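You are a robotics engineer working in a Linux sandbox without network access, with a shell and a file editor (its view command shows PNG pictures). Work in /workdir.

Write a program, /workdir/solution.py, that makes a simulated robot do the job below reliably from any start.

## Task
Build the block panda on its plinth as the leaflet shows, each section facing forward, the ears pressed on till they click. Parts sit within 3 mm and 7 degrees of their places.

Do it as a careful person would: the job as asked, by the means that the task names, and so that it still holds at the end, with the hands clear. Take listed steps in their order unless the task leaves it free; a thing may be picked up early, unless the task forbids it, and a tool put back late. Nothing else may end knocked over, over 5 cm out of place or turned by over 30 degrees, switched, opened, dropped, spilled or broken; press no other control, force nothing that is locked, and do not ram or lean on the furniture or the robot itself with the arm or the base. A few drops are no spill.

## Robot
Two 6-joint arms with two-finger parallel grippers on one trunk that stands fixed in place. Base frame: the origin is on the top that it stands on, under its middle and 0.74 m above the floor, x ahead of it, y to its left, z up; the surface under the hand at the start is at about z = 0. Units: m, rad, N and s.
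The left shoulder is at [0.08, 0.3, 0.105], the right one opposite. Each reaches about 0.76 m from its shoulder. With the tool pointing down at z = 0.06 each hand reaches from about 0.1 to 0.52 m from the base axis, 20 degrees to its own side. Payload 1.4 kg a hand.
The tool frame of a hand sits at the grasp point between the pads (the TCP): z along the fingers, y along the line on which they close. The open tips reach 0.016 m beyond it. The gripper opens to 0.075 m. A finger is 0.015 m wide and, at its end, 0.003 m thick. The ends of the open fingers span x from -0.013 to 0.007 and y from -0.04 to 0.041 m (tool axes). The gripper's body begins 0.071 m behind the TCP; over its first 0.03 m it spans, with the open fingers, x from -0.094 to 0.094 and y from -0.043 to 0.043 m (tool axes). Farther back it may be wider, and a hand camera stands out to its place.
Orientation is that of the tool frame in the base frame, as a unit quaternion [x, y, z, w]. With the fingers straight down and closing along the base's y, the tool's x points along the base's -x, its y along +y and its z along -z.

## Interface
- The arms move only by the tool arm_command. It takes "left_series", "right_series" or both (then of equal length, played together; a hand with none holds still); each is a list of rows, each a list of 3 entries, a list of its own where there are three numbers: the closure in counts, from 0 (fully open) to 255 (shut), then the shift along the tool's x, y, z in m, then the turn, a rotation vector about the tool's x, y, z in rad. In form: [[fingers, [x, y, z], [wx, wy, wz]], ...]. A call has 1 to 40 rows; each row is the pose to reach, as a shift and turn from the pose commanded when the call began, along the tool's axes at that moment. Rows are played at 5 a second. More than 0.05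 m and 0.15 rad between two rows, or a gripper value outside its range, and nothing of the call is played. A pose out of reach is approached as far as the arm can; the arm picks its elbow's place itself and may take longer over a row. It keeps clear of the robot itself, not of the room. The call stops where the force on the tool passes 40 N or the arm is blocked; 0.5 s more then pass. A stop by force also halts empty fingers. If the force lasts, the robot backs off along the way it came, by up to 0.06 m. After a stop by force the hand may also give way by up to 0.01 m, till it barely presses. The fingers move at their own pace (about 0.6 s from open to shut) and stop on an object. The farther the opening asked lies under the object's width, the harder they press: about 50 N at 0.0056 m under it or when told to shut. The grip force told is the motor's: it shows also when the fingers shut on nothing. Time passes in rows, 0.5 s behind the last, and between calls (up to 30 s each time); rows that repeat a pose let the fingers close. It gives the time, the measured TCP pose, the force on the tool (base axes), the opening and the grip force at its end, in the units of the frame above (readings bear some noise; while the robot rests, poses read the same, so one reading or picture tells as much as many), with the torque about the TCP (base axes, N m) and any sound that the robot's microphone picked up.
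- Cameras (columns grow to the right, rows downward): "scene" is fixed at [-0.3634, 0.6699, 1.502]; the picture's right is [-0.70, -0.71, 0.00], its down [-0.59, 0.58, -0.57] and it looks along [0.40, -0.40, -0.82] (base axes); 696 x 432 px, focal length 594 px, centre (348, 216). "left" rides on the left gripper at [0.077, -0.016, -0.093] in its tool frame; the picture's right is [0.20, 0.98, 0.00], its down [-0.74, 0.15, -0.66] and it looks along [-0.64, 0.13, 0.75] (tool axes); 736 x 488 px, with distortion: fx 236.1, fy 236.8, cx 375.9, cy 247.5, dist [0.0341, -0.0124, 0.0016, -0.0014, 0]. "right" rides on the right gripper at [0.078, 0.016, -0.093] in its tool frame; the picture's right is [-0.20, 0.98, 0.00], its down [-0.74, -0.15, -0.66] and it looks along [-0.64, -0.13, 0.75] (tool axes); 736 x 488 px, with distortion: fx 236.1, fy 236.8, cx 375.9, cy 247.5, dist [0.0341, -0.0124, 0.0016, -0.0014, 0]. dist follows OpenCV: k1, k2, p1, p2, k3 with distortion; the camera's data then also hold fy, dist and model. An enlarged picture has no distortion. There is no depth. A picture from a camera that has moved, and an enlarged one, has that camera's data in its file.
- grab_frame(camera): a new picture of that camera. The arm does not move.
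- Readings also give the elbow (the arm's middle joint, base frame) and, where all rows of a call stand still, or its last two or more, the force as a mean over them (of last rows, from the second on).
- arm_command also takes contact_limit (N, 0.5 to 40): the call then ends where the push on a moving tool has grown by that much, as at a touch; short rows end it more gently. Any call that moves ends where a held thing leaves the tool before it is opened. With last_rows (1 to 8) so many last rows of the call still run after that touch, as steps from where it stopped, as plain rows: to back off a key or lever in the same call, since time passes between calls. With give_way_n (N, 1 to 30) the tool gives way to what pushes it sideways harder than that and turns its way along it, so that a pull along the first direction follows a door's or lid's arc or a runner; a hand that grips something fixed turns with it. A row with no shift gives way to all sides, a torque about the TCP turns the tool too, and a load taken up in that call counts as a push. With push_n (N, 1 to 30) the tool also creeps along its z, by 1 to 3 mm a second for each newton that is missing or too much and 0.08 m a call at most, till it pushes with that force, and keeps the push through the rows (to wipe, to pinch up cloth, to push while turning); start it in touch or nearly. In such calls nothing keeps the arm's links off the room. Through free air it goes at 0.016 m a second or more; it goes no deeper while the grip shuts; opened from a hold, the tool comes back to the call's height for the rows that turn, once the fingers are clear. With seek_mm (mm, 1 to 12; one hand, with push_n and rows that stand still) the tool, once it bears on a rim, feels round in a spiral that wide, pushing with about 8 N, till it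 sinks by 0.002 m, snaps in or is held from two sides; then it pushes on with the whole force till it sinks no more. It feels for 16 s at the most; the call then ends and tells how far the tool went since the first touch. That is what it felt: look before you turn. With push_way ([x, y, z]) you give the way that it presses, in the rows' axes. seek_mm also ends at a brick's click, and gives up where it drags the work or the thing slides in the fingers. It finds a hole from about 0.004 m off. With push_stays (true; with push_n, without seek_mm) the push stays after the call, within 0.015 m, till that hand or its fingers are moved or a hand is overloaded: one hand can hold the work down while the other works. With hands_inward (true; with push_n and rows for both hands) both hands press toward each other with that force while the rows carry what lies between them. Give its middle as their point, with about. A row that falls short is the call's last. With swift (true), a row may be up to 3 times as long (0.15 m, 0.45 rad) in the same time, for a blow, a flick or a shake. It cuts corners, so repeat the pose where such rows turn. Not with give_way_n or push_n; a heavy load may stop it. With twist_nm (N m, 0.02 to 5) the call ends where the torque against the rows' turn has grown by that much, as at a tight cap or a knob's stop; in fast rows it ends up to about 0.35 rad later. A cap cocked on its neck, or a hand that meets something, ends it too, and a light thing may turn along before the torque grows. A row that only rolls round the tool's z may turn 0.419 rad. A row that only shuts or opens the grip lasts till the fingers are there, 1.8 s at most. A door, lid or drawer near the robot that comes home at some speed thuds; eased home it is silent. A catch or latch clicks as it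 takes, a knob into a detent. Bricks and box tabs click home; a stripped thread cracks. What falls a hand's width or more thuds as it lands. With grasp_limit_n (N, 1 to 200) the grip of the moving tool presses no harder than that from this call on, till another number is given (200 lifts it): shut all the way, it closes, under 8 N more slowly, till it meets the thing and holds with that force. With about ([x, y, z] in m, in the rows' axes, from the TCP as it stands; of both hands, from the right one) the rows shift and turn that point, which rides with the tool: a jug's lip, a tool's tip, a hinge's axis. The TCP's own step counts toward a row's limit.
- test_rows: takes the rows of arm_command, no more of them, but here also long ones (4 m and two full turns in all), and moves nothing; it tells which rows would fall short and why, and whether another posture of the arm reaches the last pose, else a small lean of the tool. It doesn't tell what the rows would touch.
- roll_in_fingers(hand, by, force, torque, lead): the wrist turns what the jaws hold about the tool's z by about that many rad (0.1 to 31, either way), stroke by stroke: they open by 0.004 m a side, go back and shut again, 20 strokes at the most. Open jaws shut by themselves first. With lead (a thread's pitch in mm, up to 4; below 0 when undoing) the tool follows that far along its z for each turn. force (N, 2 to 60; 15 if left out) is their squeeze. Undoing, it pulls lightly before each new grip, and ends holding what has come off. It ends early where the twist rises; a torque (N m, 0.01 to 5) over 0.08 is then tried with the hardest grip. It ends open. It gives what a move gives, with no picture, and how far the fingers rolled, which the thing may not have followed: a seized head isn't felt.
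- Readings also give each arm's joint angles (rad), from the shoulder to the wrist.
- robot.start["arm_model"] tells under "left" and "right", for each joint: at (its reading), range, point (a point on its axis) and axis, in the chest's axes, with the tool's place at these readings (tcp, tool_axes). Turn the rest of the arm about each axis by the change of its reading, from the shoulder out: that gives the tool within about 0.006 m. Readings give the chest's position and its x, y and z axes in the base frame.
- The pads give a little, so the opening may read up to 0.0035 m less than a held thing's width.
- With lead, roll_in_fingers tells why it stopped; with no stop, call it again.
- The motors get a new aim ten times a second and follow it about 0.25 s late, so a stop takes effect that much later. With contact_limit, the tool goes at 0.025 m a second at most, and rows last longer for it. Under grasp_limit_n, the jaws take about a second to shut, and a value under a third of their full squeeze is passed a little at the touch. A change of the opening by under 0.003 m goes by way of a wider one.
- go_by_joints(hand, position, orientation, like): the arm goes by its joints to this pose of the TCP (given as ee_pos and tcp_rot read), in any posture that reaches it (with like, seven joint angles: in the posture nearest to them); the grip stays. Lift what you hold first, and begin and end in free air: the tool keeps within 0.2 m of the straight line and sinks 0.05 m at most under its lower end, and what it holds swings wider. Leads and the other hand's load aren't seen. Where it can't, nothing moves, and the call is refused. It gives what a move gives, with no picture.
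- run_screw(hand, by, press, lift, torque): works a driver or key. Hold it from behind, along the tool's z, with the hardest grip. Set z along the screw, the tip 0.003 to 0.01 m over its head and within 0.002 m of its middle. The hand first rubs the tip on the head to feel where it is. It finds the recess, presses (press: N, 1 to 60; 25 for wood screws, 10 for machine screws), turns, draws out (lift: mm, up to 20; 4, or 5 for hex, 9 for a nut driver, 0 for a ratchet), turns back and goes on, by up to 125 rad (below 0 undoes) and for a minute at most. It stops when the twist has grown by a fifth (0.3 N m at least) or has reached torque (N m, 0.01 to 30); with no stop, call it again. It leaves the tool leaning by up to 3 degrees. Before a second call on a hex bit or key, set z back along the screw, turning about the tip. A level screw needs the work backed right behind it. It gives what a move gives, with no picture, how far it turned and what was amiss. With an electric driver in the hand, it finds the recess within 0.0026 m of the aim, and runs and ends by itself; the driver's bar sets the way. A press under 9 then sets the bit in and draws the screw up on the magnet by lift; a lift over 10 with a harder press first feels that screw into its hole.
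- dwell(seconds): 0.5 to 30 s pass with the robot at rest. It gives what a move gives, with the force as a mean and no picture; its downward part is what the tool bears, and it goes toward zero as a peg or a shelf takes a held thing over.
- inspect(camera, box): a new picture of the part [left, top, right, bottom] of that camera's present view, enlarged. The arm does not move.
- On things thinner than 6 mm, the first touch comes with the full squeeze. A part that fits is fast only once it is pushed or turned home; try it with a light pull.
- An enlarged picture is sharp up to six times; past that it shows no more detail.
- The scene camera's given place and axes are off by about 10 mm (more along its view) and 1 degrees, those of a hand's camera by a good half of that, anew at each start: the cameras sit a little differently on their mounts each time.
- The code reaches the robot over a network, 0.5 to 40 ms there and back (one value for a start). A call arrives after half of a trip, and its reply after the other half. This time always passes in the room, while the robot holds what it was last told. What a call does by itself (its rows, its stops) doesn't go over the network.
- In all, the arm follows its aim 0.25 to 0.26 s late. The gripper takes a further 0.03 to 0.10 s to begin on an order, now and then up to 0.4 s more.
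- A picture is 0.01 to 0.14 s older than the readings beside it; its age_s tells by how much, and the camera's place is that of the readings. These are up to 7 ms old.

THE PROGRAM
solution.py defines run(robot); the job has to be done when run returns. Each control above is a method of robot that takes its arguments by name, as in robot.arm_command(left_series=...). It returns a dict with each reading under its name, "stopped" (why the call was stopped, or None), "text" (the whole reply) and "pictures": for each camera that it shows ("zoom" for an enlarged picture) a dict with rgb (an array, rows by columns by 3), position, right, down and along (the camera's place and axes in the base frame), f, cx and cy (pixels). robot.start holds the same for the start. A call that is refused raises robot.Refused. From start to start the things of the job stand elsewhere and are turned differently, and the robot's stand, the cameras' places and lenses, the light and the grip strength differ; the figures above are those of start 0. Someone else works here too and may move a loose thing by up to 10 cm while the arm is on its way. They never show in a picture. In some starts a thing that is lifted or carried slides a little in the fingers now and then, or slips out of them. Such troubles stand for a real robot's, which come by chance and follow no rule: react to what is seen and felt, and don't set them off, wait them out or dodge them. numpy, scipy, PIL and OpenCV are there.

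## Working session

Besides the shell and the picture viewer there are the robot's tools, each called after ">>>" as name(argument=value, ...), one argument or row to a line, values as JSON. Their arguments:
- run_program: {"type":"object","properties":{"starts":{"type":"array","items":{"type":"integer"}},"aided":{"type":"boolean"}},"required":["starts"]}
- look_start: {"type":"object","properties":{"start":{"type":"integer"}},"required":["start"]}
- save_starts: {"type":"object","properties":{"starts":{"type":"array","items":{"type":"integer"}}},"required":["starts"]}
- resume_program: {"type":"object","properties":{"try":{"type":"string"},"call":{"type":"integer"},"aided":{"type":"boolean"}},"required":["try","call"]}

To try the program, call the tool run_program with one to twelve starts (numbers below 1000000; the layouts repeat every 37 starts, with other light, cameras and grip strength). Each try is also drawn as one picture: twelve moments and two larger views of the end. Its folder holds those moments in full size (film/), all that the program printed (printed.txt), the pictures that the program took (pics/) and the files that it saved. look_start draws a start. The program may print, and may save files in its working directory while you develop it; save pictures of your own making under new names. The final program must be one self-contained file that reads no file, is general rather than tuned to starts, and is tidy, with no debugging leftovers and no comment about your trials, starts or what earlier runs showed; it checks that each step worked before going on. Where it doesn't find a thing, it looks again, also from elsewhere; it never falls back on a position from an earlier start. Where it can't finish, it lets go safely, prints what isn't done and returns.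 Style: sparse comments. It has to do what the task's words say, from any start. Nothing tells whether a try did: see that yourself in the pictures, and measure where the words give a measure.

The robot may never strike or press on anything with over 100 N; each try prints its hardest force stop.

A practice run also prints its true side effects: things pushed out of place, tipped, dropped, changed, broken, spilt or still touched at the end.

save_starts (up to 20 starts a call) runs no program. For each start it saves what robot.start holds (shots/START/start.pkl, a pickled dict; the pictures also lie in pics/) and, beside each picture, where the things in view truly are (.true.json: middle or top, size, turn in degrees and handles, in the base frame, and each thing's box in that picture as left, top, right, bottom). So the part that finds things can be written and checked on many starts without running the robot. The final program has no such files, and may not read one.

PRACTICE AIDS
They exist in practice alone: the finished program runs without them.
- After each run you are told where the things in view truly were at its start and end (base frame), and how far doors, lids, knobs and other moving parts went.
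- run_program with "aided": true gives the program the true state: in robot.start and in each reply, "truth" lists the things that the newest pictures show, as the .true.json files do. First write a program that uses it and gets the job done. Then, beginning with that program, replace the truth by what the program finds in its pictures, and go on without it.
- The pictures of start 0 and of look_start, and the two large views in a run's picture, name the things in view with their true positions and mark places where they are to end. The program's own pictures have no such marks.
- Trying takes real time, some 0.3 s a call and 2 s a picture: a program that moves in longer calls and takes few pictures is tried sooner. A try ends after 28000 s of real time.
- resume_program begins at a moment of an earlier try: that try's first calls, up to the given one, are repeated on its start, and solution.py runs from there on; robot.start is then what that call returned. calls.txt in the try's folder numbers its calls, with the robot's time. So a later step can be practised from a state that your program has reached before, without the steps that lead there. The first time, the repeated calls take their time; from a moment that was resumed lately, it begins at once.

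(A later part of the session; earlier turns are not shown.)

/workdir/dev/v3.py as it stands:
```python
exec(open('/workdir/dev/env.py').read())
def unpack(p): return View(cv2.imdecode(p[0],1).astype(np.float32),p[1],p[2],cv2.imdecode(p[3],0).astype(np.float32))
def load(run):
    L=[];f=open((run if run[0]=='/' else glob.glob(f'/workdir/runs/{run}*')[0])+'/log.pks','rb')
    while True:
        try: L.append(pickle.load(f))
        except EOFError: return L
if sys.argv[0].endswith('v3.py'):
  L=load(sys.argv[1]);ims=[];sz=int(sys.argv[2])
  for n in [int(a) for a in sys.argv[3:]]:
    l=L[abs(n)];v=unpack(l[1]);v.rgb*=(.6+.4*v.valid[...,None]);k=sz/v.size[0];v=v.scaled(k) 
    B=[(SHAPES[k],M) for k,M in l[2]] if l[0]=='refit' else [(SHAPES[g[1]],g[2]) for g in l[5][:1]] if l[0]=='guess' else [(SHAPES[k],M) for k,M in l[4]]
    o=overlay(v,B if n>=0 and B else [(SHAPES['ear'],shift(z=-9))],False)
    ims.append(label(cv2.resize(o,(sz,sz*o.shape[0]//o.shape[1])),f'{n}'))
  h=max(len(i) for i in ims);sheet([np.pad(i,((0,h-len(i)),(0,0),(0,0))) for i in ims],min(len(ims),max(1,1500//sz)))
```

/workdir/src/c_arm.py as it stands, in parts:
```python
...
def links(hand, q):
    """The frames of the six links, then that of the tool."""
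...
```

```bash
cd /workdir; for r in runs/01[67]* runs/020*; do grep -h -B3 "snap" $r/detail.txt | grep -v refit | cut -c1-150 | sed 's/stopped in row.*//; s/{.stops so.*//' ; done | grep -v "^--" | head -90
```

```text
 see 4.6s ear [ 1.1 -0.1 15.3  0.1 -0.4 -0.2] own [-0.4  0.  -0.3 -0.2]
  play r 8 {'contact_limit': 12} err [ 2.3  0.1  1.5  0.  -0.5 -0.2] F [-1. -4. -3.] gap 23.0  {'heard': 'snap'}
 see 4.6s ear [ 0.1  0.3 13.2  0.2  0.2 -0.1] own [ 0.1 -0.3  0.1 -0.4]
  play l 7 {'contact_limit': 12} err [ 0.   1.1  2.7 -0.2 -0.2  0.3] F [ 1. -1.  8.] gap 23.2  {'heard': 'snap'}
 see 4.4s ear [ 0.3 -0.3 12.6 -0.2 -0.1 -0.2] own [ 0.1  0.1  0.1 -0.2]
  play r 7 {'contact_limit': 12} err [ 0.9 -0.6  2.9  0.4 -0.5 -0.3] F [-2. -0.  1.] gap 23.1  {'heard': 'snap'}
 see 4.4s ear [ 0.5 -0.1 13.8 -0.   0.1  0.1] own [-0.2  0.6  0.4  0.4]
  play r 7 {'contact_limit': 12} err [ 0.5 -0.9  2.4  0.2 -0.5 -0.4] F [1. 2. 5.] gap 23.1  {'heard': 'snap'}
 see 3.3s ear [ 0.1 -1.1 14.   0.2 -0.2 -0.2] own [0.1 0.1 0.2 0. ]
  play l 7 {'contact_limit': 12} err [-0.7 -1.1  1.4 -0.2 -0.1 -0.2] F [ 4. -1.  8.] gap 23.2  {'heard': 'snap'}
 see 2.9s ear [-1.1  0.6  0.5  0.2  0.7  0.1] own [ 0. -0.  0.  0.]
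  play r 2  err [ 0.2  1.4  2.   0.7 -0.3  0.1] F [3. 0. 4.] gap 23.2  {'heard': 'snap'}
 see 3.4s ear [ 0.9  0.2  0.3  0.5 -1.4 -0.3] own [-0.3 -0.  -0.   0.5]
  play l 2  err [-0.6  0.2  1.7 -0.4 -0.  -0.1] F [-4.  2. -0.] gap 23.5  {'heard': 'snap'}
 see 2.8s ear [ 0.7  0.3 16.   0.  -0.3 -0.1] own [-0. -0. -0. -0.]
  play l 8 {'contact_limit': 12} err [-0.9 -0.6  3.3  0.  -0.4 -0.1] F [ 4. -0.  5.] gap 23.2  {'heard': 'snap'}
 see 4.1s ear [ 0.6  0.  12.8  0.2  0.2 -0. ] own [-0.1  0.1 -0.1  0.2]
  play l 7 {'contact_limit': 12} err [ 0.5 -0.7  1.  -0.6 -0.7  0. ] F [ 1. -1.  6.] gap 23.5  {'heard': 'snap'}
 see 3.3s ear [-0.   0.4 13.2  0.3  0.4  0. ] own [-0.1 -0.3  0.1 -0.2]
  play l 7 {'contact_limit': 12} err [ 0.4  0.8  2.2 -0.2 -0.8 -0.3] F [ 3. -0.  8.] gap 23.5  {'heard': 'snap'}
 see 2.7s ear [-0.2 -0.3 13.8  0.   0.2  0.2] own [ 0.   0.   0.1 -0. ]
  play r 7 {'contact_limit': 12} err [ 0.5 -0.   3.1  0.4 -0.4  0.1] F [4. 2. 9.] gap 23.4  {'heard': 'snap', 'stops so far': '1, the hardest at 40 N'
 see 3.1s ear [ 0.7 -0.7 14.7  0.1  0.2 -0.1] own [-0.   0.3  0.   0.8]
  play l 7 {'contact_limit': 12} err [-1.3 -0.6  2.8 -0.4 -0.1 -0.3] F [ 3. -0.  6.] gap 23.5  {'heard': 'snap'}
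 see 3.1s ear [ 0.4  0.5 13.7  0.2 -0.1 -0.1] own [-0.   0.1 -0.  -0.6]
  play r 7 {'contact_limit': 12} err [0.9 1.3 3.  0.4 0.  0.1] F [3. 2. 1.] gap 23.2  {'heard': 'snap'}
```

```bash
cd /workdir; sed -n 515,562p runs/020_start5/detail.txt | cut -c1-330; grep -n "40 N\|force" runs/020_start5/calls.txt | head -5 | cut -c1-300
```

```text
  reach r False
  reach r False
  reach r False
  reach r False
  reach r False
  reach r False
  reach r False
  reach r False
  reach r False
  reach r False
  reach r False
  reach r False
  reach r False
  reach r True
PLAN 10.4s ('arm', 'right', True, 0, 32, 'tilt', 36, 35)
  play r 18  err [-1.4  1.2  2.4 -0.3  0.1 -0.1] F [0. 3. 0.] gap 41.3  
travel 4.0s right [0.11 0.16 0.09] [-1.4  1.2  2.4 -0.3  0.1 -0.1]
  refit 164 0.5s arm [1.04 0.99 0.53] [-1.1  2.   4.1  0.3  0.8 -0. ]
  play r 2 {'contact_limit': 20} err [ 0.4  0.4  0.8  0.1 -0.1 -0.1] F [0. 1. 2.] gap 41.3  
  play r 5 {'contact_limit': 12} err [ 0.4  0.6  4.2  0.1 -0.1 -0.1] F [0. 1. 2.] gap 41.3  {'right hand out of reach, approached as far as the arm can': "row 4 (row 4: the arm would meet the robot's body; short by 0.005 m and 0.0 rad)"}
  play r 2 {'contact_limit': 12} err [ 0.4  0.6  4.2  0.1 -0.1 -0.1] F [-1.  2.  0.] gap 41.3  {'right hand out of reach, approached as far as the arm can': "row 1 (row 1: the arm would meet the robot's body; short by 0.004 m and 0.0 rad)"}
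  play r 2 {'contact_limit': 12} err [ 0.4 -0.1  2.5 -0.  -0.1 -0.1] F [0. 1. 1.] gap 41.3  {'right hand out of reach, approached as far as the arm can': "row 1 (row 1: the arm would meet the robot's body; short by 0.005 m and 0.0 rad)"}
  play r 3  err [-0.7  1.   0.2  0.4  0.2  0. ] F [1. 3. 1.] gap 30.8  
  play r 4  err [ 0.8 -0.4 -9.4 -0.8 -0.2 -0.2] F [ -1.   4. -17.] gap 30.8  
  refit 165 0.3s arm [0.98 0.99 0.59] [ 0.7 -0.1 -0.5 -0.2 -0.5  0.1]
 grip [ 1.68 -0.67  2.49  0.32  0.1  -0.41]
  play r 24  err [-290.   347.7  -21.2    0.     0.    -8. ] F [-1. -5. -1.] gap 31.2 STOP stopped in row 3 (right hand): the force on the tool passed its limit  {'stops so far': '1, the hardest at 40 N'}
TROUBLE the right arm was stopped on its way
  play r 4  err [ 0.   0.5  0.7  0.1 -0.  -0. ] F [ 0. -3. -2.] gap 31.2  {'stops so far': '1, the hardest at 40 N'}
  reach r True
  play r 8  err [ 1.2 -0.1 -0.4  0.1 -0.  -0.3] F [0. 5. 1.] gap 31.2  {'stops so far': '1, the hardest at 40 N'}
travel 4.1s right [0.13 0.09 0.08] [ 1.2 -0.1 -0.4  0.1 -0.  -0.3]
  play r 3 {'contact_limit': 20} err [-0.6  0.3  0.1 -0.3  0.   0. ] F [-0. -1.  1.] gap 31.2  {'stops so far': '1, the hardest at 40 N'}
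  play r 6 {'contact_limit': 12} err [-1.1  8.   7.7  2.6  0.5  0.6] F [ 1. -1.  9.] gap 31.2  {'stops so far': '1, the hardest at 40 N'}
  play r 5 {'contact_limit': 12} err [-1.2  8.8  6.8  2.8  0.2  0. ] F [-1. -3. 13.] gap 31.2  {'stops so far': '1, the hardest at 40 N'}
TROUBLE something is in the way of the arm
  play r 4  err [ 0.   0.  -0.5 -0.1  0.  -0. ] F [-0. -3. 13.] gap 31.2  {'stops so far': '1, the hardest at 40 N'}
  play r 4  err [  0.3 -14.6 -15.   -5.   -0.2  -0.6] F [ 1.  2. -3.] gap 31.2  {'stops so far': '1, the hardest at 40 N'}
  play r 23  err [ 2.6  2.1  2.8  0.1 -0.6  0.2] F [ 0. -0.  0.] gap 31.2  {'stops so far': '1, the hardest at 40 N'}
travel 9.0s right [ 0.23 -0.03  0.1 ] [ 2.6  2.1  2.8  0.1 -0.6  0.2]
  play r 3 {'contact_limit': 20} err [-1.6 -0.3 -0.6 -0.1 -0.   0.2] F [-0. -2.  1.] gap 31.2  {'stops so far': '1, the hardest at 40 N'}
  play r 6 {'contact_limit': 12} err [ 1.7  1.9  7.1  0.6 -1.1  0. ] F [-1.  0.  1.] gap 31.2 STOP stopped in row 6 (right hand): the force on the tool changed by as muc {'stops so far': '1, the hardest at 40 N'}
  play r 4 {'contact_limit': 19} err [ 2.4  1.7  6.   0.7 -1.  -0.2] F [-4. -4. 13.] gap 31.2  {'stops so far': '1, the hardest at 40 N'}
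  play r 3  err [-1.8 -3.4 -5.8 -0.6  0.6 -0. ] F [-1. -1.  2.] gap 42.1  {'stops so far': '1, the hardest at 40 N'}
  play r 4  err [-0.   0.9 -1.6 -0.2  0.2  0. ] F [ 0.  1. -1.] gap 42.1  {'stops so far': '1, the hardest at 40 N'}
  refit 166 0.5s arm [1.04 0.98 0.55] [-1.6 -0.4  0.2  0.4  0.6 -0. ]
  play r 10  err [ 1.5  2.   1.3 -0.1  0.2  0.1] F [-4. -3. -3.] gap 74.9  {'stops so far': '1, the hardest at 40 N'}
travel 3.8s right [ 0.33 -0.14  0.15] [ 1.5  2.   1.3 -0.1  0.2  0.1]
```

```bash
cd /workdir; python - <<'EOF'
exec(open('/workdir/dev/env.py').read())
for q in [PARKED,[-.9,-.1,1.55,.7,np.pi/2,0],[-.9,0,1.6,.9,np.pi/2,0],[-1,0,1.7,1.1,np.pi/2,0]]:
    L=links('left',np.array(q));print([M[:3,3].round(2) for M in L[1:]],L[-1][:3,2].round(2))
EOF
python -c "
import cv2,numpy as np,glob
fs=['/workdir/start0/pics/000_scene.png']+sorted(glob.glob('/workdir/runs/020_start5/film/*.png'))[5:6]
print(fs)
ims=[cv2.resize(cv2.imread(f),(740,460)) for f in fs];cv2.imwrite('/workdir/m.png',np.hstack(ims))"
```

```text
[array([0.08, 0.31, 0.1 ]), array([-0.08,  0.18,  0.27]), array([0.08, 0.31, 0.41]), array([0.12, 0.35, 0.38]), array([0.12, 0.35, 0.38]), array([0.22, 0.43, 0.25])] [ 0.66  0.56 -0.5 ]
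[array([0.07, 0.32, 0.1 ]), array([0.06, 0.3 , 0.37]), array([0.2 , 0.48, 0.46]), array([0.24, 0.53, 0.42]), array([0.24, 0.53, 0.42]), array([0.31, 0.62, 0.29])] [ 0.52  0.66 -0.55]
[array([0.07, 0.32, 0.1 ]), array([0.07, 0.32, 0.37]), array([0.23, 0.51, 0.42]), array([0.25, 0.54, 0.36]), array([0.25, 0.54, 0.36]), array([0.29, 0.59, 0.2 ])] [ 0.37  0.47 -0.8 ]
[array([0.07, 0.32, 0.1 ]), array([0.07, 0.32, 0.37]), array([0.21, 0.53, 0.4 ]), array([0.22, 0.55, 0.33]), array([0.22, 0.55, 0.33]), array([0.23, 0.56, 0.16])] [ 0.18  0.28 -0.94]
['/workdir/start0/pics/000_scene.png', '/workdir/runs/020_start5/film/05_280s.png']
```

View /workdir/m.png

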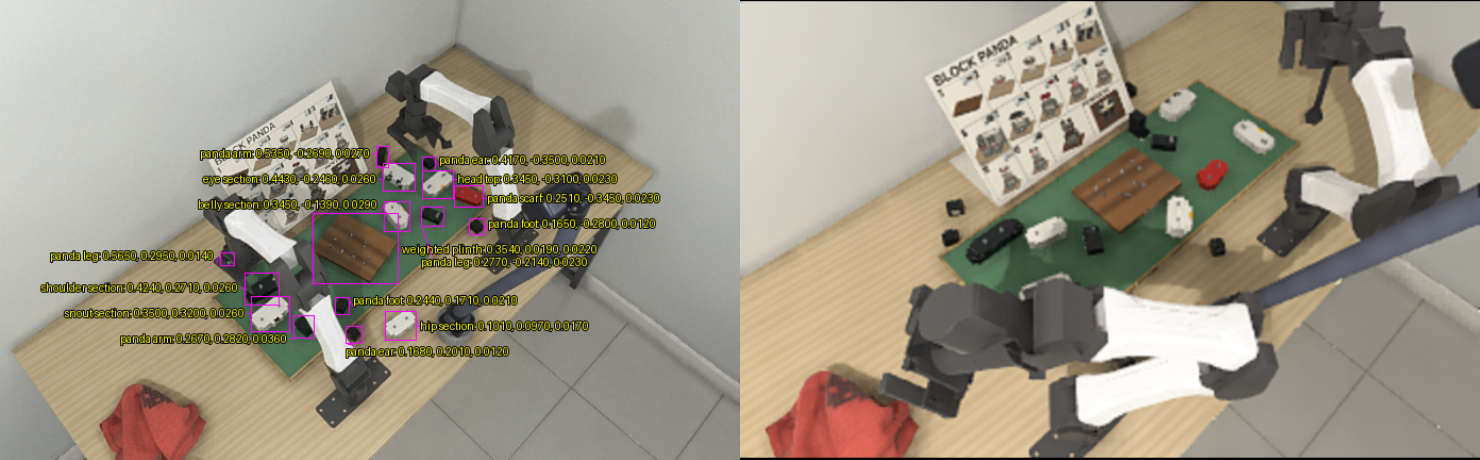

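```bash
cd /workdir; sed -n 940,980p runs/020_start5/detail.txt | cut -c1-170 | sed "s/{'stops so.*//"; for r in runs/01[67]* runs/020*; do echo $r $(grep -c FORGET $r/detail.txt) $(grep -h TROUBLE $r/detail.txt | cut -c9-45 | tr '\n' ';'); done
```

```text
  refit 294 0.7s plinth [0.75 0.98 0.32] [-0.3  0.1  0.3  0.2  0.   0.1]
  refit 295 0.9s scarf [1.03 1.   0.45] [-0.2  1.4 -0.   0.7  0.3 -0.4]
 see 3.1s scarf [-1.  -0.1 -0.3 -0.3  0.6 -0.2] own [ 0.1  0.3 -0.  -0.3]
STATE call 686 built 11 t 895 988
PLAN 0.1s ('snout', 'right', True, 0, 56, 'tilt', 30, 30)
  play r 14  err [ 1.2 -0.2  2.4 -0.3  0.3  0. ] F [ 1. -0.  0.] gap 65.1  
travel 4.6s right [0.29 0.18 0.07] [ 1.2 -0.2  2.4 -0.3  0.3  0. ]
FORGET ear [0.5362 0.238  0.0117]
 guess 297 0.4s  [0.54 0.24] [('ear', -20372, [1.02, 0.73, 0.16]), ('ear', -22057, [1.02, 0.76, -0.0])]
 guess 298 0.7s tipped [0.54 0.24] [('ear', -22327, [1.01, 0.76, -0.02]), ('ear', -22626, [1.05, 0.8, -0.03])]
 guess 299 0.6s tipped [0.54 0.24] [('ear', -20366, [1.01, 0.78, 0.14]), ('ear', -21209, [1.02, 0.77, 0.07])]
  refit 300 0.4s snout [1.03 0.99 0.5 ] [ 0.7  2.5  3.2  0.4 -0.   0.2]
TROUBLE a part has been moved
  play r 29  err [-1.4  1.8 -3.3  0.1 -0.2  0.2] F [0. 1. 2.] gap 65.1  
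travel 4.3s right [ 0.22 -0.43  0.25] [-1.4  1.8 -3.3  0.1 -0.2  0.2]
  play l 16  err [ 1.2 -1.   0.7 -0.2  0.1 -0.1] F [ 5. -1.  2.] gap 74.9  
travel 6.7s left [0.53 0.15 0.17] [ 1.2 -1.   0.7 -0.2  0.1 -0.1]
  play l 8  err [-0.3 -0.7 -1.6 -0.1 -0.  -0.4] F [ 0.  0. -1.] gap 74.9  
travel 1.6s left [0.46 0.17 0.2 ] [-0.3 -0.7 -1.6 -0.1 -0.  -0.4]
 guess 303 0.2s  [0.53 0.24] [('ear', -21534, [1.04, 0.89, 0.35]), ('ear', -24893, [1.06, 0.83, 0.03])]
 guess 304 0.9s tipped [0.53 0.24] [('ear', -23800, [1.04, 0.83, 0.11]), ('ear', -24034, [1.05, 0.86, 0.1])]
ADMIT ear [0.538 0.24  0.01 ] 2267 
STATE call 696 built 11 t 1008 1002
PLAN 0.1s ('snout', 'right', True, 0, 56, 'tilt', 48, 48)
  play l 13  err [-2.3 -2.6  1.8  0.2  0.2  0.5] F [-1.  1.  3.] gap 74.9  
travel 2.9s left [0.21 0.43 0.26] [-2.3 -2.6  1.8  0.2  0.2  0.5]
  play r 28  err [ 3.2 -2.5  3.1  0.1  0.2 -0.7] F [-1. -4.  1.] gap 65.1  
travel 6.7s right [0.29 0.18 0.08] [ 3.2 -2.5  3.1  0.1  0.2 -0.7]
FORGET ear [0.5375 0.2399 0.0097]
 guess 306 0.2s  [0.56 0.25] [('ear', -18530, [0.98, 0.82, -0.04]), ('ear', -18872, [0.93, 0.81, -0.06])]
 guess 307 1.0s tipped [0.56 0.25] [('ear', -18419, [1.05, 0.76, -0.05]), ('ear', -18652, [0.97, 0.8, -0.05])]
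 guess 308 1.0s tipped [0.56 0.25] [('ear', -16857, [1.0, 0.69, 0.11]), ('ear', -16929, [1.02, 0.68, 0.11])]
  refit 309 0.3s snout [1.03 0.99 0.47] [ 0.2  0.8  1.1  0.1  0.1 -0.1]
TROUBLE a part has been moved
  play r 28  err [ 5.6 -1.4 -2.8 -0.2 -0.5  0.4] F [-0. -1.  1.] gap 65.1  
travel 4.1s right [ 0.22 -0.43  0.25] [ 5.6 -1.4 -2.8 -0.2 -0.5  0.4]
  play l 15  err [-0.5 -0.2  3.  -0.  -0.3 -0.1] F [-7.  1. -3.] gap 74.9  
travel 6.9s left [0.54 0.22 0.15] [-0.5 -0.2  3.  -0.  -0.3 -0.1]
 guess 311 0.2s  [0.53 0.24] [('ear', -15152, [1.04, 0.87, 0.36]), ('ear', -18873, [1.05, 0.81, -0.02])]
ADMIT ear [0.539 0.239 0.01 ] 3721 
STATE call 705 built 11 t 1032 1028
runs/016_start0 0 the fingers do not get round the foot;
runs/016_start1 1 a part has been moved;something is in the way of the scarf;something is in the way of the scarf;something is in the way of the scarf;something is in the way of the scarf;something is in the way of the scarf;something is in the way of the scarf;something is in the way of the scarf;
runs/017_start11 1 the fingers do not get round the hip;a part has been moved;a part has been moved;the fingers do not get round the hip;the fingers do not get round the hip;a part has been moved;
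runs/017_start2 1
runs/017_start8 0 the fingers do not get round the arm;the fingers do not get round the arm;there is no way to take the arm;there is no way to take the arm;there is no way to take the arm;there is no way to take the arm;there is no way to take the arm;there is no way to take the arm;there is no way to take the arm;there is no way to take the arm;
runs/017_start9 1 the belly does not lie in the fingers;there is no place to set the belly do;there is no place to set the belly do;there is no place to set the belly do;there is no place to set the belly do;there is no place to set the belly do;there is no place to set the belly do;there is no place to set the belly do;there is no place to set the belly do;there is no place to set the belly do;there is no place to set the belly do;there is no place to set the belly do;there is no place to set the belly do;there is no place to set the belly do;
runs/020_start13 1 a part has been moved;
runs/020_start5 2 the right arm was stopped on its way;a part has been moved;the arm is not where it should be;the right arm was stopped on its way;something is in the way of the arm;the foot is not where it should be;something is in the way of the foot;something is in the way of the foot;something is in the way of the foot;the left arm was stopped on its way;the left arm was stopped on its way;the right arm was stopped on its way;a part has been moved;a part has been moved;the ear has slipped out of the finger;
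runs/020_start8 2 the scarf has slipped out of the fing;the plinth is not where it was;the plinth is not where it was;the plinth is not where it was;the plinth is not where it was;the plinth is not where it was;the plinth is not where it was;the plinth is not where it was;the plinth is not where it was;the plinth is not where it was;the ear is not where it was;the plinth is not where it was;the plinth is not where it was;the plinth is not where it was;the ear is not where it was;
runs/020_start9 1 the head does not go onto its pegs;
```

```bash
cd /workdir; python dev/v3.py 020_start5 500 296 -297 306; grep -n -B22 -A14 "does not go onto" runs/020_start9/detail.txt | cut -c1-130 | sed "s/{'stops so.*//" | grep -v "refit.*plinth"
```

```text
690-  refit 266 0.9s head [1.   0.99 0.33] [-0.  -0.  -0.1 -0.1  0.   0. ]
691- see 4.1s head [ 2.6 -0.8 10.6  2.  -0.2 -0.1] own [ 0.  0.  0. -0.]
692-  play r 6 {'contact_limit': 12} err [-0.5  0.9 12.9  1.9 -1.2 -0. ] F [3. 0. 5.] gap 47.3 STOP stopped in row 5 (right hand):
693-  play r 6 {'contact_limit': 19} err [-0.5  1.2 10.9  1.9 -1.   0. ] F [ 1. -2. 15.] gap 47.3  
694-  play r 5 {'contact_limit': 19} err [-0.7  3.3  7.5  2.   0.  -0. ] F [-1. -7. 20.] gap 47.3  
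696-  refit 268 1.0s head [1.   0.99 0.32] [-0.  -0.3 -0.3 -1.3 -0.   0.1]
697- see 3.7s head [-4.9 -2.   6.7  0.1  1.3  0. ] own [-0.  0. -0.  0.]
698-  play r 2  err [ 0.5  2.1 -4.5  0.1  0.5  0.2] F [-2. -4. 10.] gap 47.3  
699-  play r 2 {'contact_limit': 20} err [-0.4  4.6 -2.5  0.3  0.3  0.2] F [3. 2. 7.] gap 47.3  
700-  play r 2 {'contact_limit': 20} err [ 0.3 -0.8 -2.2 -0.9  0.  -0.1] F [-2.  1.  3.] gap 47.3  
702-  refit 270 0.9s head [0.99 0.99 0.32] [-0.  -0.   0.1 -0.2  0.   0. ]
703- see 3.5s head [ 0.1 -0.  10.8  1.3 -0.4  0.1] own [ 0.  0. -0. -0.]
704-  play r 6 {'contact_limit': 12} err [-2.6  3.9 13.7  1.9 -0.7  0.2] F [-5. -1. -2.] gap 47.3 STOP stopped in row 6 (right han
705-  play r 6 {'contact_limit': 19} err [-1.7  3.8 11.6  2.4 -0.1  0.1] F [-4. -4. 10.] gap 47.3  
706-  play r 6 {'contact_limit': 19} err [-2.1  4.4  9.4  2.4  0.2 -0. ] F [-2. -6. 21.] gap 47.3  
708-  refit 272 1.1s head [1.   0.99 0.32] [-0.  -0.  -0.2 -0.2  0.   0. ]
709- see 3.9s head [-1.9 -0.   8.5  0.   2.2 -0.2] own [ 0. -0.  0. -0.]
710-  play r 2  err [ 0.7  0.9 -3.1 -0.1 -0.1  0.1] F [-3. -6. 16.] gap 47.3  
711:TROUBLE the head does not go onto its pegs
712-  play r 4  err [-0.5  0.7  0.  -0.   0.   0.1] F [-3. -6. 16.] gap 47.3  
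713-  play r 4  err [  2.9  -8.6 -20.5  -5.7   0.4  -0.3] F [4. 2. 1.] gap 47.3  
714-  play r 39  err [-0.8  1.4  1.4 -0.   0.1 -0.2] F [ 1. -0.  1.] gap 47.3  
715-travel 11.1s right [ 0.31 -0.23  0.06] [-0.8  1.4  1.4 -0.   0.1 -0.2]
716-  play r 3 {'contact_limit': 20} err [ 0.2  0.2  0.3 -0.1  0.   0.1] F [0. 0. 1.] gap 47.3  
717-  play r 6 {'contact_limit': 12} err [ 0.7 -1.3  2.8 -0.4 -0.2  0.1] F [-0.  1.  8.] gap 47.3  
718-  play r 3  err [ 0.8  0.3 -2.  -0.2  0.   0. ] F [1. 0. 2.] gap 58.3  
719-  play r 4  err [-0.3 -0.6 -1.4 -0.   0.1  0.2] F [ 0. -0. -2.] gap 58.3  
720-  refit 273 0.3s head [1.03 1.   0.43] [-0.4 -0.   0.9 -0.4  0.2  0.2]
721-  play r 12  err [ 0.  -0.4  0.9  0.2 -0.1 -0.3] F [-2. -2. -2.] gap 75.1  
722-travel 2.2s right [ 0.28 -0.08  0.14] [ 0.  -0.4  0.9  0.2 -0.1 -0.3]
724-STATE call 461 built 13 t 647 849
725-PLAN 0.1s ('head', 'right', True, 0, 48, 'tilt', 42, 42)
```

View /workdir/m.png

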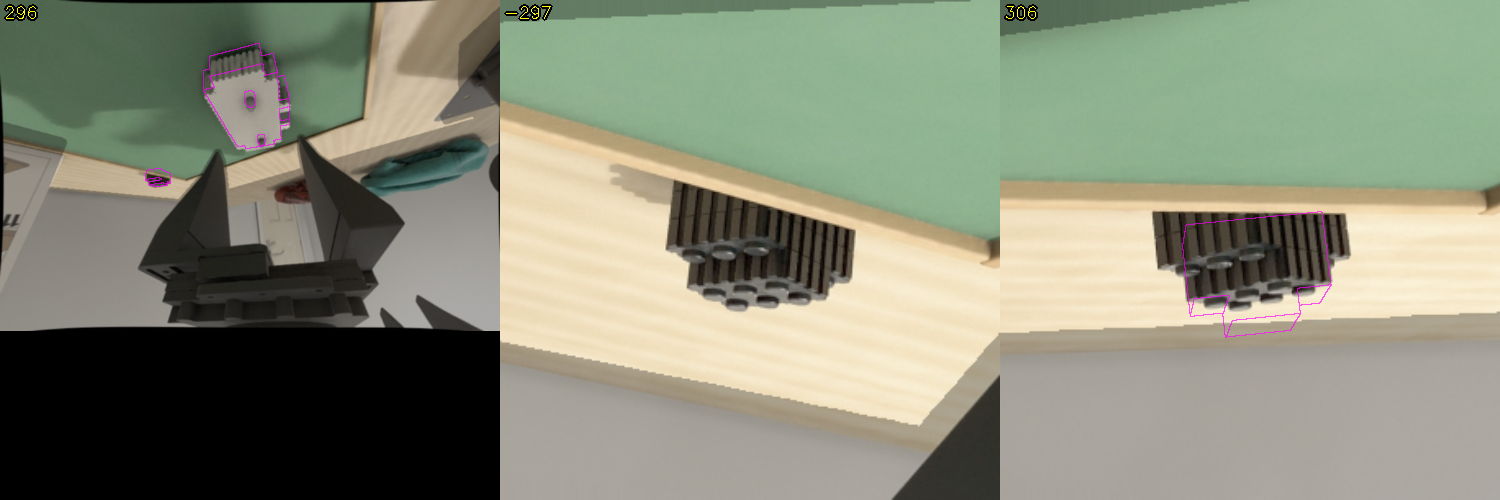

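```bash
cd /workdir; sed -n 618,691p runs/020_start9/detail.txt | cut -c1-120 | sed "s/{'stops so.*//; s/{'contact_limit': /c/; s/STOP.*/STOP/; s/gap 47...//"; sed -n 725,750p runs/020_start9/detail.txt | grep "see\|PLAN\|grip"
```

```text
  play r 2  err [ 0.5  1.  -3.   0.   0.2  0.1] F [ 2. -4. 16.]  
  play r 2 c20} err [-0.5  2.9 -3.   0.2  0.3  0.2] F [ 2. -1. 12.]  
  play r 2 c20} err [ 0.6  1.5 -2.4 -0.4 -0.1  0.1] F [1. 2. 7.]  
  refit 239 1.0s plinth [0.21 0.9  0.56] [ 1.4 -1.1  0.5 -0.1 -0.2 -0.2]
  refit 240 0.9s head [1.   0.99 0.33] [-0.  -0.   0.  -0.2  0.  -0. ]
 see 3.4s head [-3.7  0.3 10.6  2.9  0.9  0.2] own [0. 0. 0. 0.]
  play r 2 c20} err [ 0.3 -1.  -2.2 -0.8 -0.2  0. ] F [2. 3. 4.]  
  play r 2 c20} err [ 1.4 -3.4 -1.7 -0.6 -0.1  0. ] F [-0.  0.  3.]  
  refit 241 1.1s plinth [0.26 0.92 0.56] [ 0.4 -0.2  1.1  0.2 -0.  -0.1]
  refit 242 0.8s head [1.   0.99 0.32] [ 0.   0.   0.1  0.1  0.  -0. ]
 see 3.4s head [ 2.   1.9 10.8  2.9  0.7  0.1] own [0. 0. 0. 0.]
  play r 2 c20} err [-0.1 -2.2 -2.3 -0.9  0.1 -0. ] F [-2. -1. -1.]  
  play r 2 c20} err [ 0.2 -1.4 -2.2 -0.6  0.  -0. ] F [3. 1. 4.]  
  refit 243 0.8s plinth [0.27 0.92 0.54] [-1.   1.7  0.8  0.2  0.2  0.1]
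  refit 244 0.6s head [1.   0.99 0.32] [0.  0.  0.  0.1 0.  0. ]
 see 3.0s head [ 1.9  2.1 10.4  3.2  0.6 -0.2] own [0. 0. 0. 0.]
  play r 2 c20} err [ 0.4 -1.7 -2.5 -0.8  0.  -0.2] F [-2. -0. -1.]  
  play r 2 c20} err [-1.3 -1.8 -0.2 -0.3  0.  -0.2] F [4. 2. 3.]  
  refit 245 1.0s plinth [0.24 0.91 0.55] [-0.3  0.2  0.9  0.2 -0.1  0. ]
  refit 246 0.8s head [1.   0.99 0.32] [-0. -0.  0. -0.  0. -0.]
 see 3.2s head [ 0.7 -0.  12.4  3.1  1.  -0.2] own [ 0. -0.  0. -0.]
  play r 7 c12} err [-1.2  3.2 11.3  2.2 -0.4 -0.2] F [-3. -2. -2.] STOP
  play r 5 c19} err [-0.8  2.6 10.   2.3 -0.5 -0.2] F [ 2. -3. 14.]  
  play r 5 c19} err [-1.6  3.7  8.4  1.8  0.   0. ] F [-1. -5. 19.]  
  refit 247 1.3s plinth [0.15 0.88 0.51] [-0.9 -0.2 -3.  -0.5  0.2  0.1]
  refit 248 0.9s head [1.   0.99 0.3 ] [ 0.   0.  -0.1  0.  -0.   0. ]
 see 3.7s head [-5.8 -0.2  8.8  0.2  2.4 -0. ] own [0. 0. 0. 0.]
  play r 2  err [ 0.6  0.6 -3.7  0.   0.2  0. ] F [-1. -4. 15.]  
  play r 2 c20} err [ 2.2  5.1 -3.2  0.3  0.1  0.2] F [ 3.  2. 10.]  
  play r 2 c20} err [ 1.5  0.8 -2.3 -0.1 -0.2  0.1] F [2. 3. 6.]  
  refit 249 1.1s plinth [0.22 0.9  0.57] [ 1.5 -2.1  0.6 -0.2 -0.3 -0.3]
  refit 250 0.9s head [1.   0.99 0.32] [-0.  -0.   0.1 -0.1  0.   0. ]
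 see 3.5s head [-1.5 -0.6 10.7  2.6  1.2  0.4] own [0. 0. 0. 0.]
  play r 2 c20} err [-1.3 -5.7 -5.6 -2.5  0.2  0.1] F [ 2.  1. -1.]  
  play r 2 c20} err [-0.6 -5.5 -2.2 -1.8  0.2 -0. ] F [-4. -0. -3.]  
  refit 251 0.9s plinth [0.32 0.94 0.51] [-0.1  0.2  1.5  0.8 -0.  -0.1]
  refit 252 0.8s head [1.   0.98 0.31] [ 0. -0. -0. -0.  0.  0.]
 see 3.0s head [ 7.5 -1.3  9.3  2.4 -1.5  0.1] own [-0.  -0.1 -0.   0. ]
  play r 2 c20} err [-0.5 -2.  -2.1 -0.7 -0.  -0.1] F [3. 1. 1.]  
  play r 2 c20} err [ 1.3  0.4 -1.6 -0.  -0.2 -0. ] F [ 1.  1. -0.]  
  refit 253 1.0s plinth [0.25 0.91 0.53] [-0.1  1.2 -0.2  0.   0.   0.1]
  refit 254 0.8s head [1.   0.99 0.32] [-0.  -0.  -0.1 -0.1  0.  -0. ]
 see 3.1s head [ 2.4  0.6 12.   2.4  0.8 -0.2] own [ 0.  0.  0. -0.]
  play r 2 c20} err [ 0.2 -0.2  0.5 -0.1  0.  -0.3] F [-2. -0. -2.]  
  refit 255 0.9s plinth [0.24 0.91 0.56] [-0.9  0.8  0.1 -0.   0.1  0.1]
  refit 256 0.7s head [1.   0.99 0.31] [-0.   0.   0.1  0.1  0.   0. ]
 see 2.8s head [ 2.4  0.2 14.   2.3  1.  -0.4] own [-0.  0.  0.  0.]
  play r 7 c12} err [-0.4  3.8 13.   2.9 -0.9 -0.1] F [-5. -2. -2.] STOP
  play r 6 c19} err [-0.5  3.9 10.2  2.3 -0.4 -0. ] F [ 1. -2. 14.]  
  play r 5 c19} err [-0.3  4.4  8.6  2.3 -0.2  0.1] F [-1. -4. 20.]  
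  refit 257 1.7s plinth [0.15 0.88 0.5 ] [-0.3 -0.5 -3.3 -0.5 -0.   0.2]
  refit 258 0.9s head [1.   0.99 0.31] [-0.  -0.1 -0.1 -0.2 -0.   0. ]
 see 4.0s head [-4.2 -1.1  9.2  0.2  2.6  0. ] own [ 0. -0.  0. -0.]
  play r 2  err [ 0.2  1.4 -3.1  0.1  0.4  0.1] F [-2. -3. 14.]  
  play r 2 c20} err [ 0.4  3.6 -2.6  0.2  0.4  0.2] F [ 4.  1. 12.]  
  play r 2 c20} err [ 1.2  1.  -2.2 -0.2 -0.3  0.1] F [-2.  0.  3.]  
  refit 259 0.9s plinth [0.2  0.89 0.57] [ 0.9 -1.9  0.7 -0.2 -0.  -0.2]
  refit 260 0.8s head [1.   0.99 0.32] [-0.  -0.  -0.1 -0.2 -0.  -0. ]
 see 3.4s head [-3.5 -0.6 10.6  2.2  0.7  0.3] own [0. 0. 0. 0.]
  play r 2 c20} err [ 0.7 -1.  -2.3 -0.5 -0.1 -0. ] F [-0.  2.  4.]  
  play r 2 c20} err [-0.5 -2.  -1.1 -0.5 -0.3 -0.3] F [2. 2. 5.]  
  refit 261 0.8s plinth [0.24 0.92 0.57] [ 0.3  0.   1.4  0.2 -0.1 -0.1]
  refit 262 0.8s head [1.   0.99 0.34] [-0.  0.  0. -0.  0. -0.]
 see 3.1s head [ 1.4 -1.7 10.8  2.3  0.2 -0.2] own [ 0.  0. -0. -0.]
  play r 2 c20} err [-0.2 -3.  -2.6 -1.1  0.1 -0.1] F [-2. -0.  1.]  
  play r 2 c20} err [-0.4 -2.7 -2.9 -1.2  0.4  0. ] F [-2. -0. -0.]  
  refit 263 0.9s plinth [0.25 0.91 0.54] [ 0.1  0.4  0.   0.1 -0.   0. ]
  refit 264 0.8s head [1.   0.99 0.31] [0.  0.  0.1 0.1 0.  0. ]
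 see 3.2s head [ 2.7 -1.7 10.4  1.6 -0.3 -0.1] own [-0.1 -0.  -0.   0.1]
  play r 2 c20} err [-0.5 -2.6 -1.  -0.9  0.2 -0. ] F [6. 2. 6.]  
  play r 2 c20} err [-0.7 -1.1 -1.7 -0.6  0.2  0. ] F [-1. -1. -0.]  
  refit 265 1.7s plinth [0.25 0.92 0.54] [-1.3  2.   1.   0.4  0.2  0.1]
  refit 266 0.9s head [1.   0.99 0.33] [-0.  -0.  -0.1 -0.1  0.   0. ]
 see 4.1s head [ 2.6 -0.8 10.6  2.  -0.2 -0.1] own [ 0.  0.  0. -0.]
PLAN 0.1s ('head', 'right', True, 0, 48, 'tilt', 42, 42)
 grip [ 1.65  0.08 -0.35 -0.41  0.52  0.03]
 see 3.2s head [ 3.5  0.9 25.4 -1.   0.2 -1.6] own [-0.  0.  0.  0.]
 see 3.2s head [-0.5  0.2 12.4 -0.1 -0.2  0.1] own [-0.1 -0.   0.1  0.2]
 see 5.3s head [-0.3  0.  -0.   0.8  0.1 -0. ] own [-0.1  0.1  0.1  0.1]
```

```bash
cd /workdir; sed -n 596,617p runs/020_start9/detail.txt | cut -c1-120 | sed "s/{'stops so.*//; s/{'contact_limit': /c/; s/STOP.*/STOP/; s/gap 47...//"; python dev/v3.py 020_start9 740 231 235
```

```text
  play r 2  err [ 0.   1.3 -5.3 -0.7  0.6  0.2] F [-2. -4. 11.]  
  play r 2 c20} err [ 0.2  1.9 -4.  -0.1  0.5  0.4] F [4. 2. 9.]  
  play r 3 c20} err [ 0.5 -2.4 -2.8 -0.9 -0.6  0.2] F [-1.  1.  3.]  
  refit 231 1.1s plinth [0.26 0.93 0.55] [ 1.4 -1.5  0.1  0.  -0.3 -0.2]
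  refit 232 0.9s head [1.   0.99 0.34] [-0.  -0.  -0.  -0.2  0.   0. ]
 see 3.4s head [ 1.2 -0.5 10.3  3.9  0.5  0.3] own [ 0. -0.  0.  0.]
  play r 3 c20} err [-0.7 -3.5 -4.7 -2.   0.7 -0.1] F [1. 1. 1.]  
  play r 2 c20} err [-0.2 -4.  -2.3 -1.1 -0.4 -0. ] F [-0.  1. -1.]  
  refit 233 1.2s plinth [0.31 0.94 0.51] [-0.4  0.6  1.1  0.7  0.3 -0. ]
  refit 234 0.8s head [1.   0.99 0.32] [ 0.   0.  -0.   0.1  0.   0. ]
 see 3.5s head [ 4.6  0.3  9.9  3.8 -0.3  0. ] own [-0.  -0.2 -0.  -0. ]
  play r 3 c20} err [ 3.1 -0.  -0.9 -0.4 -0.4 -0.4] F [3. 2. 2.]  
  play r 3 c20} err [ 0.3  0.5 -0.6  0.   0.2  0. ] F [3. 1. 2.]  
  refit 235 2.0s plinth [0.23 0.92 0.58] [-0.6  0.6  0.   0.  -0.1  0.1]
  refit 236 0.9s head [1.   0.99 0.34] [-0.  -0.  -0.  -0.1  0.   0. ]
 see 4.3s head [ 0.4  0.8 12.9  2.8  1.4 -0. ] own [ 0. -0.  0. -0.]
  play r 7 c12} err [-1.4  1.8 12.2  2.4 -1.4 -0. ] F [3. 1. 3.] STOP
  play r 6 c19} err [-1.   2.2  9.2  1.6 -0.2 -0.1] F [-3. -5. 10.]  
  play r 5 c19} err [-1.   3.   7.8  1.8 -0.  -0. ] F [-2. -7. 18.]  
  refit 237 1.1s plinth [0.16 0.87 0.53] [-0.9  0.  -3.2 -0.5  0.1  0.2]
  refit 238 0.7s head [1.   0.99 0.31] [ 0.   0.  -0.   0.1 -0.   0. ]
 see 3.4s head [-3.5 -0.4  8.3  0.2  2.4 -0.1] own [0. 0. 0. 0.]
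```

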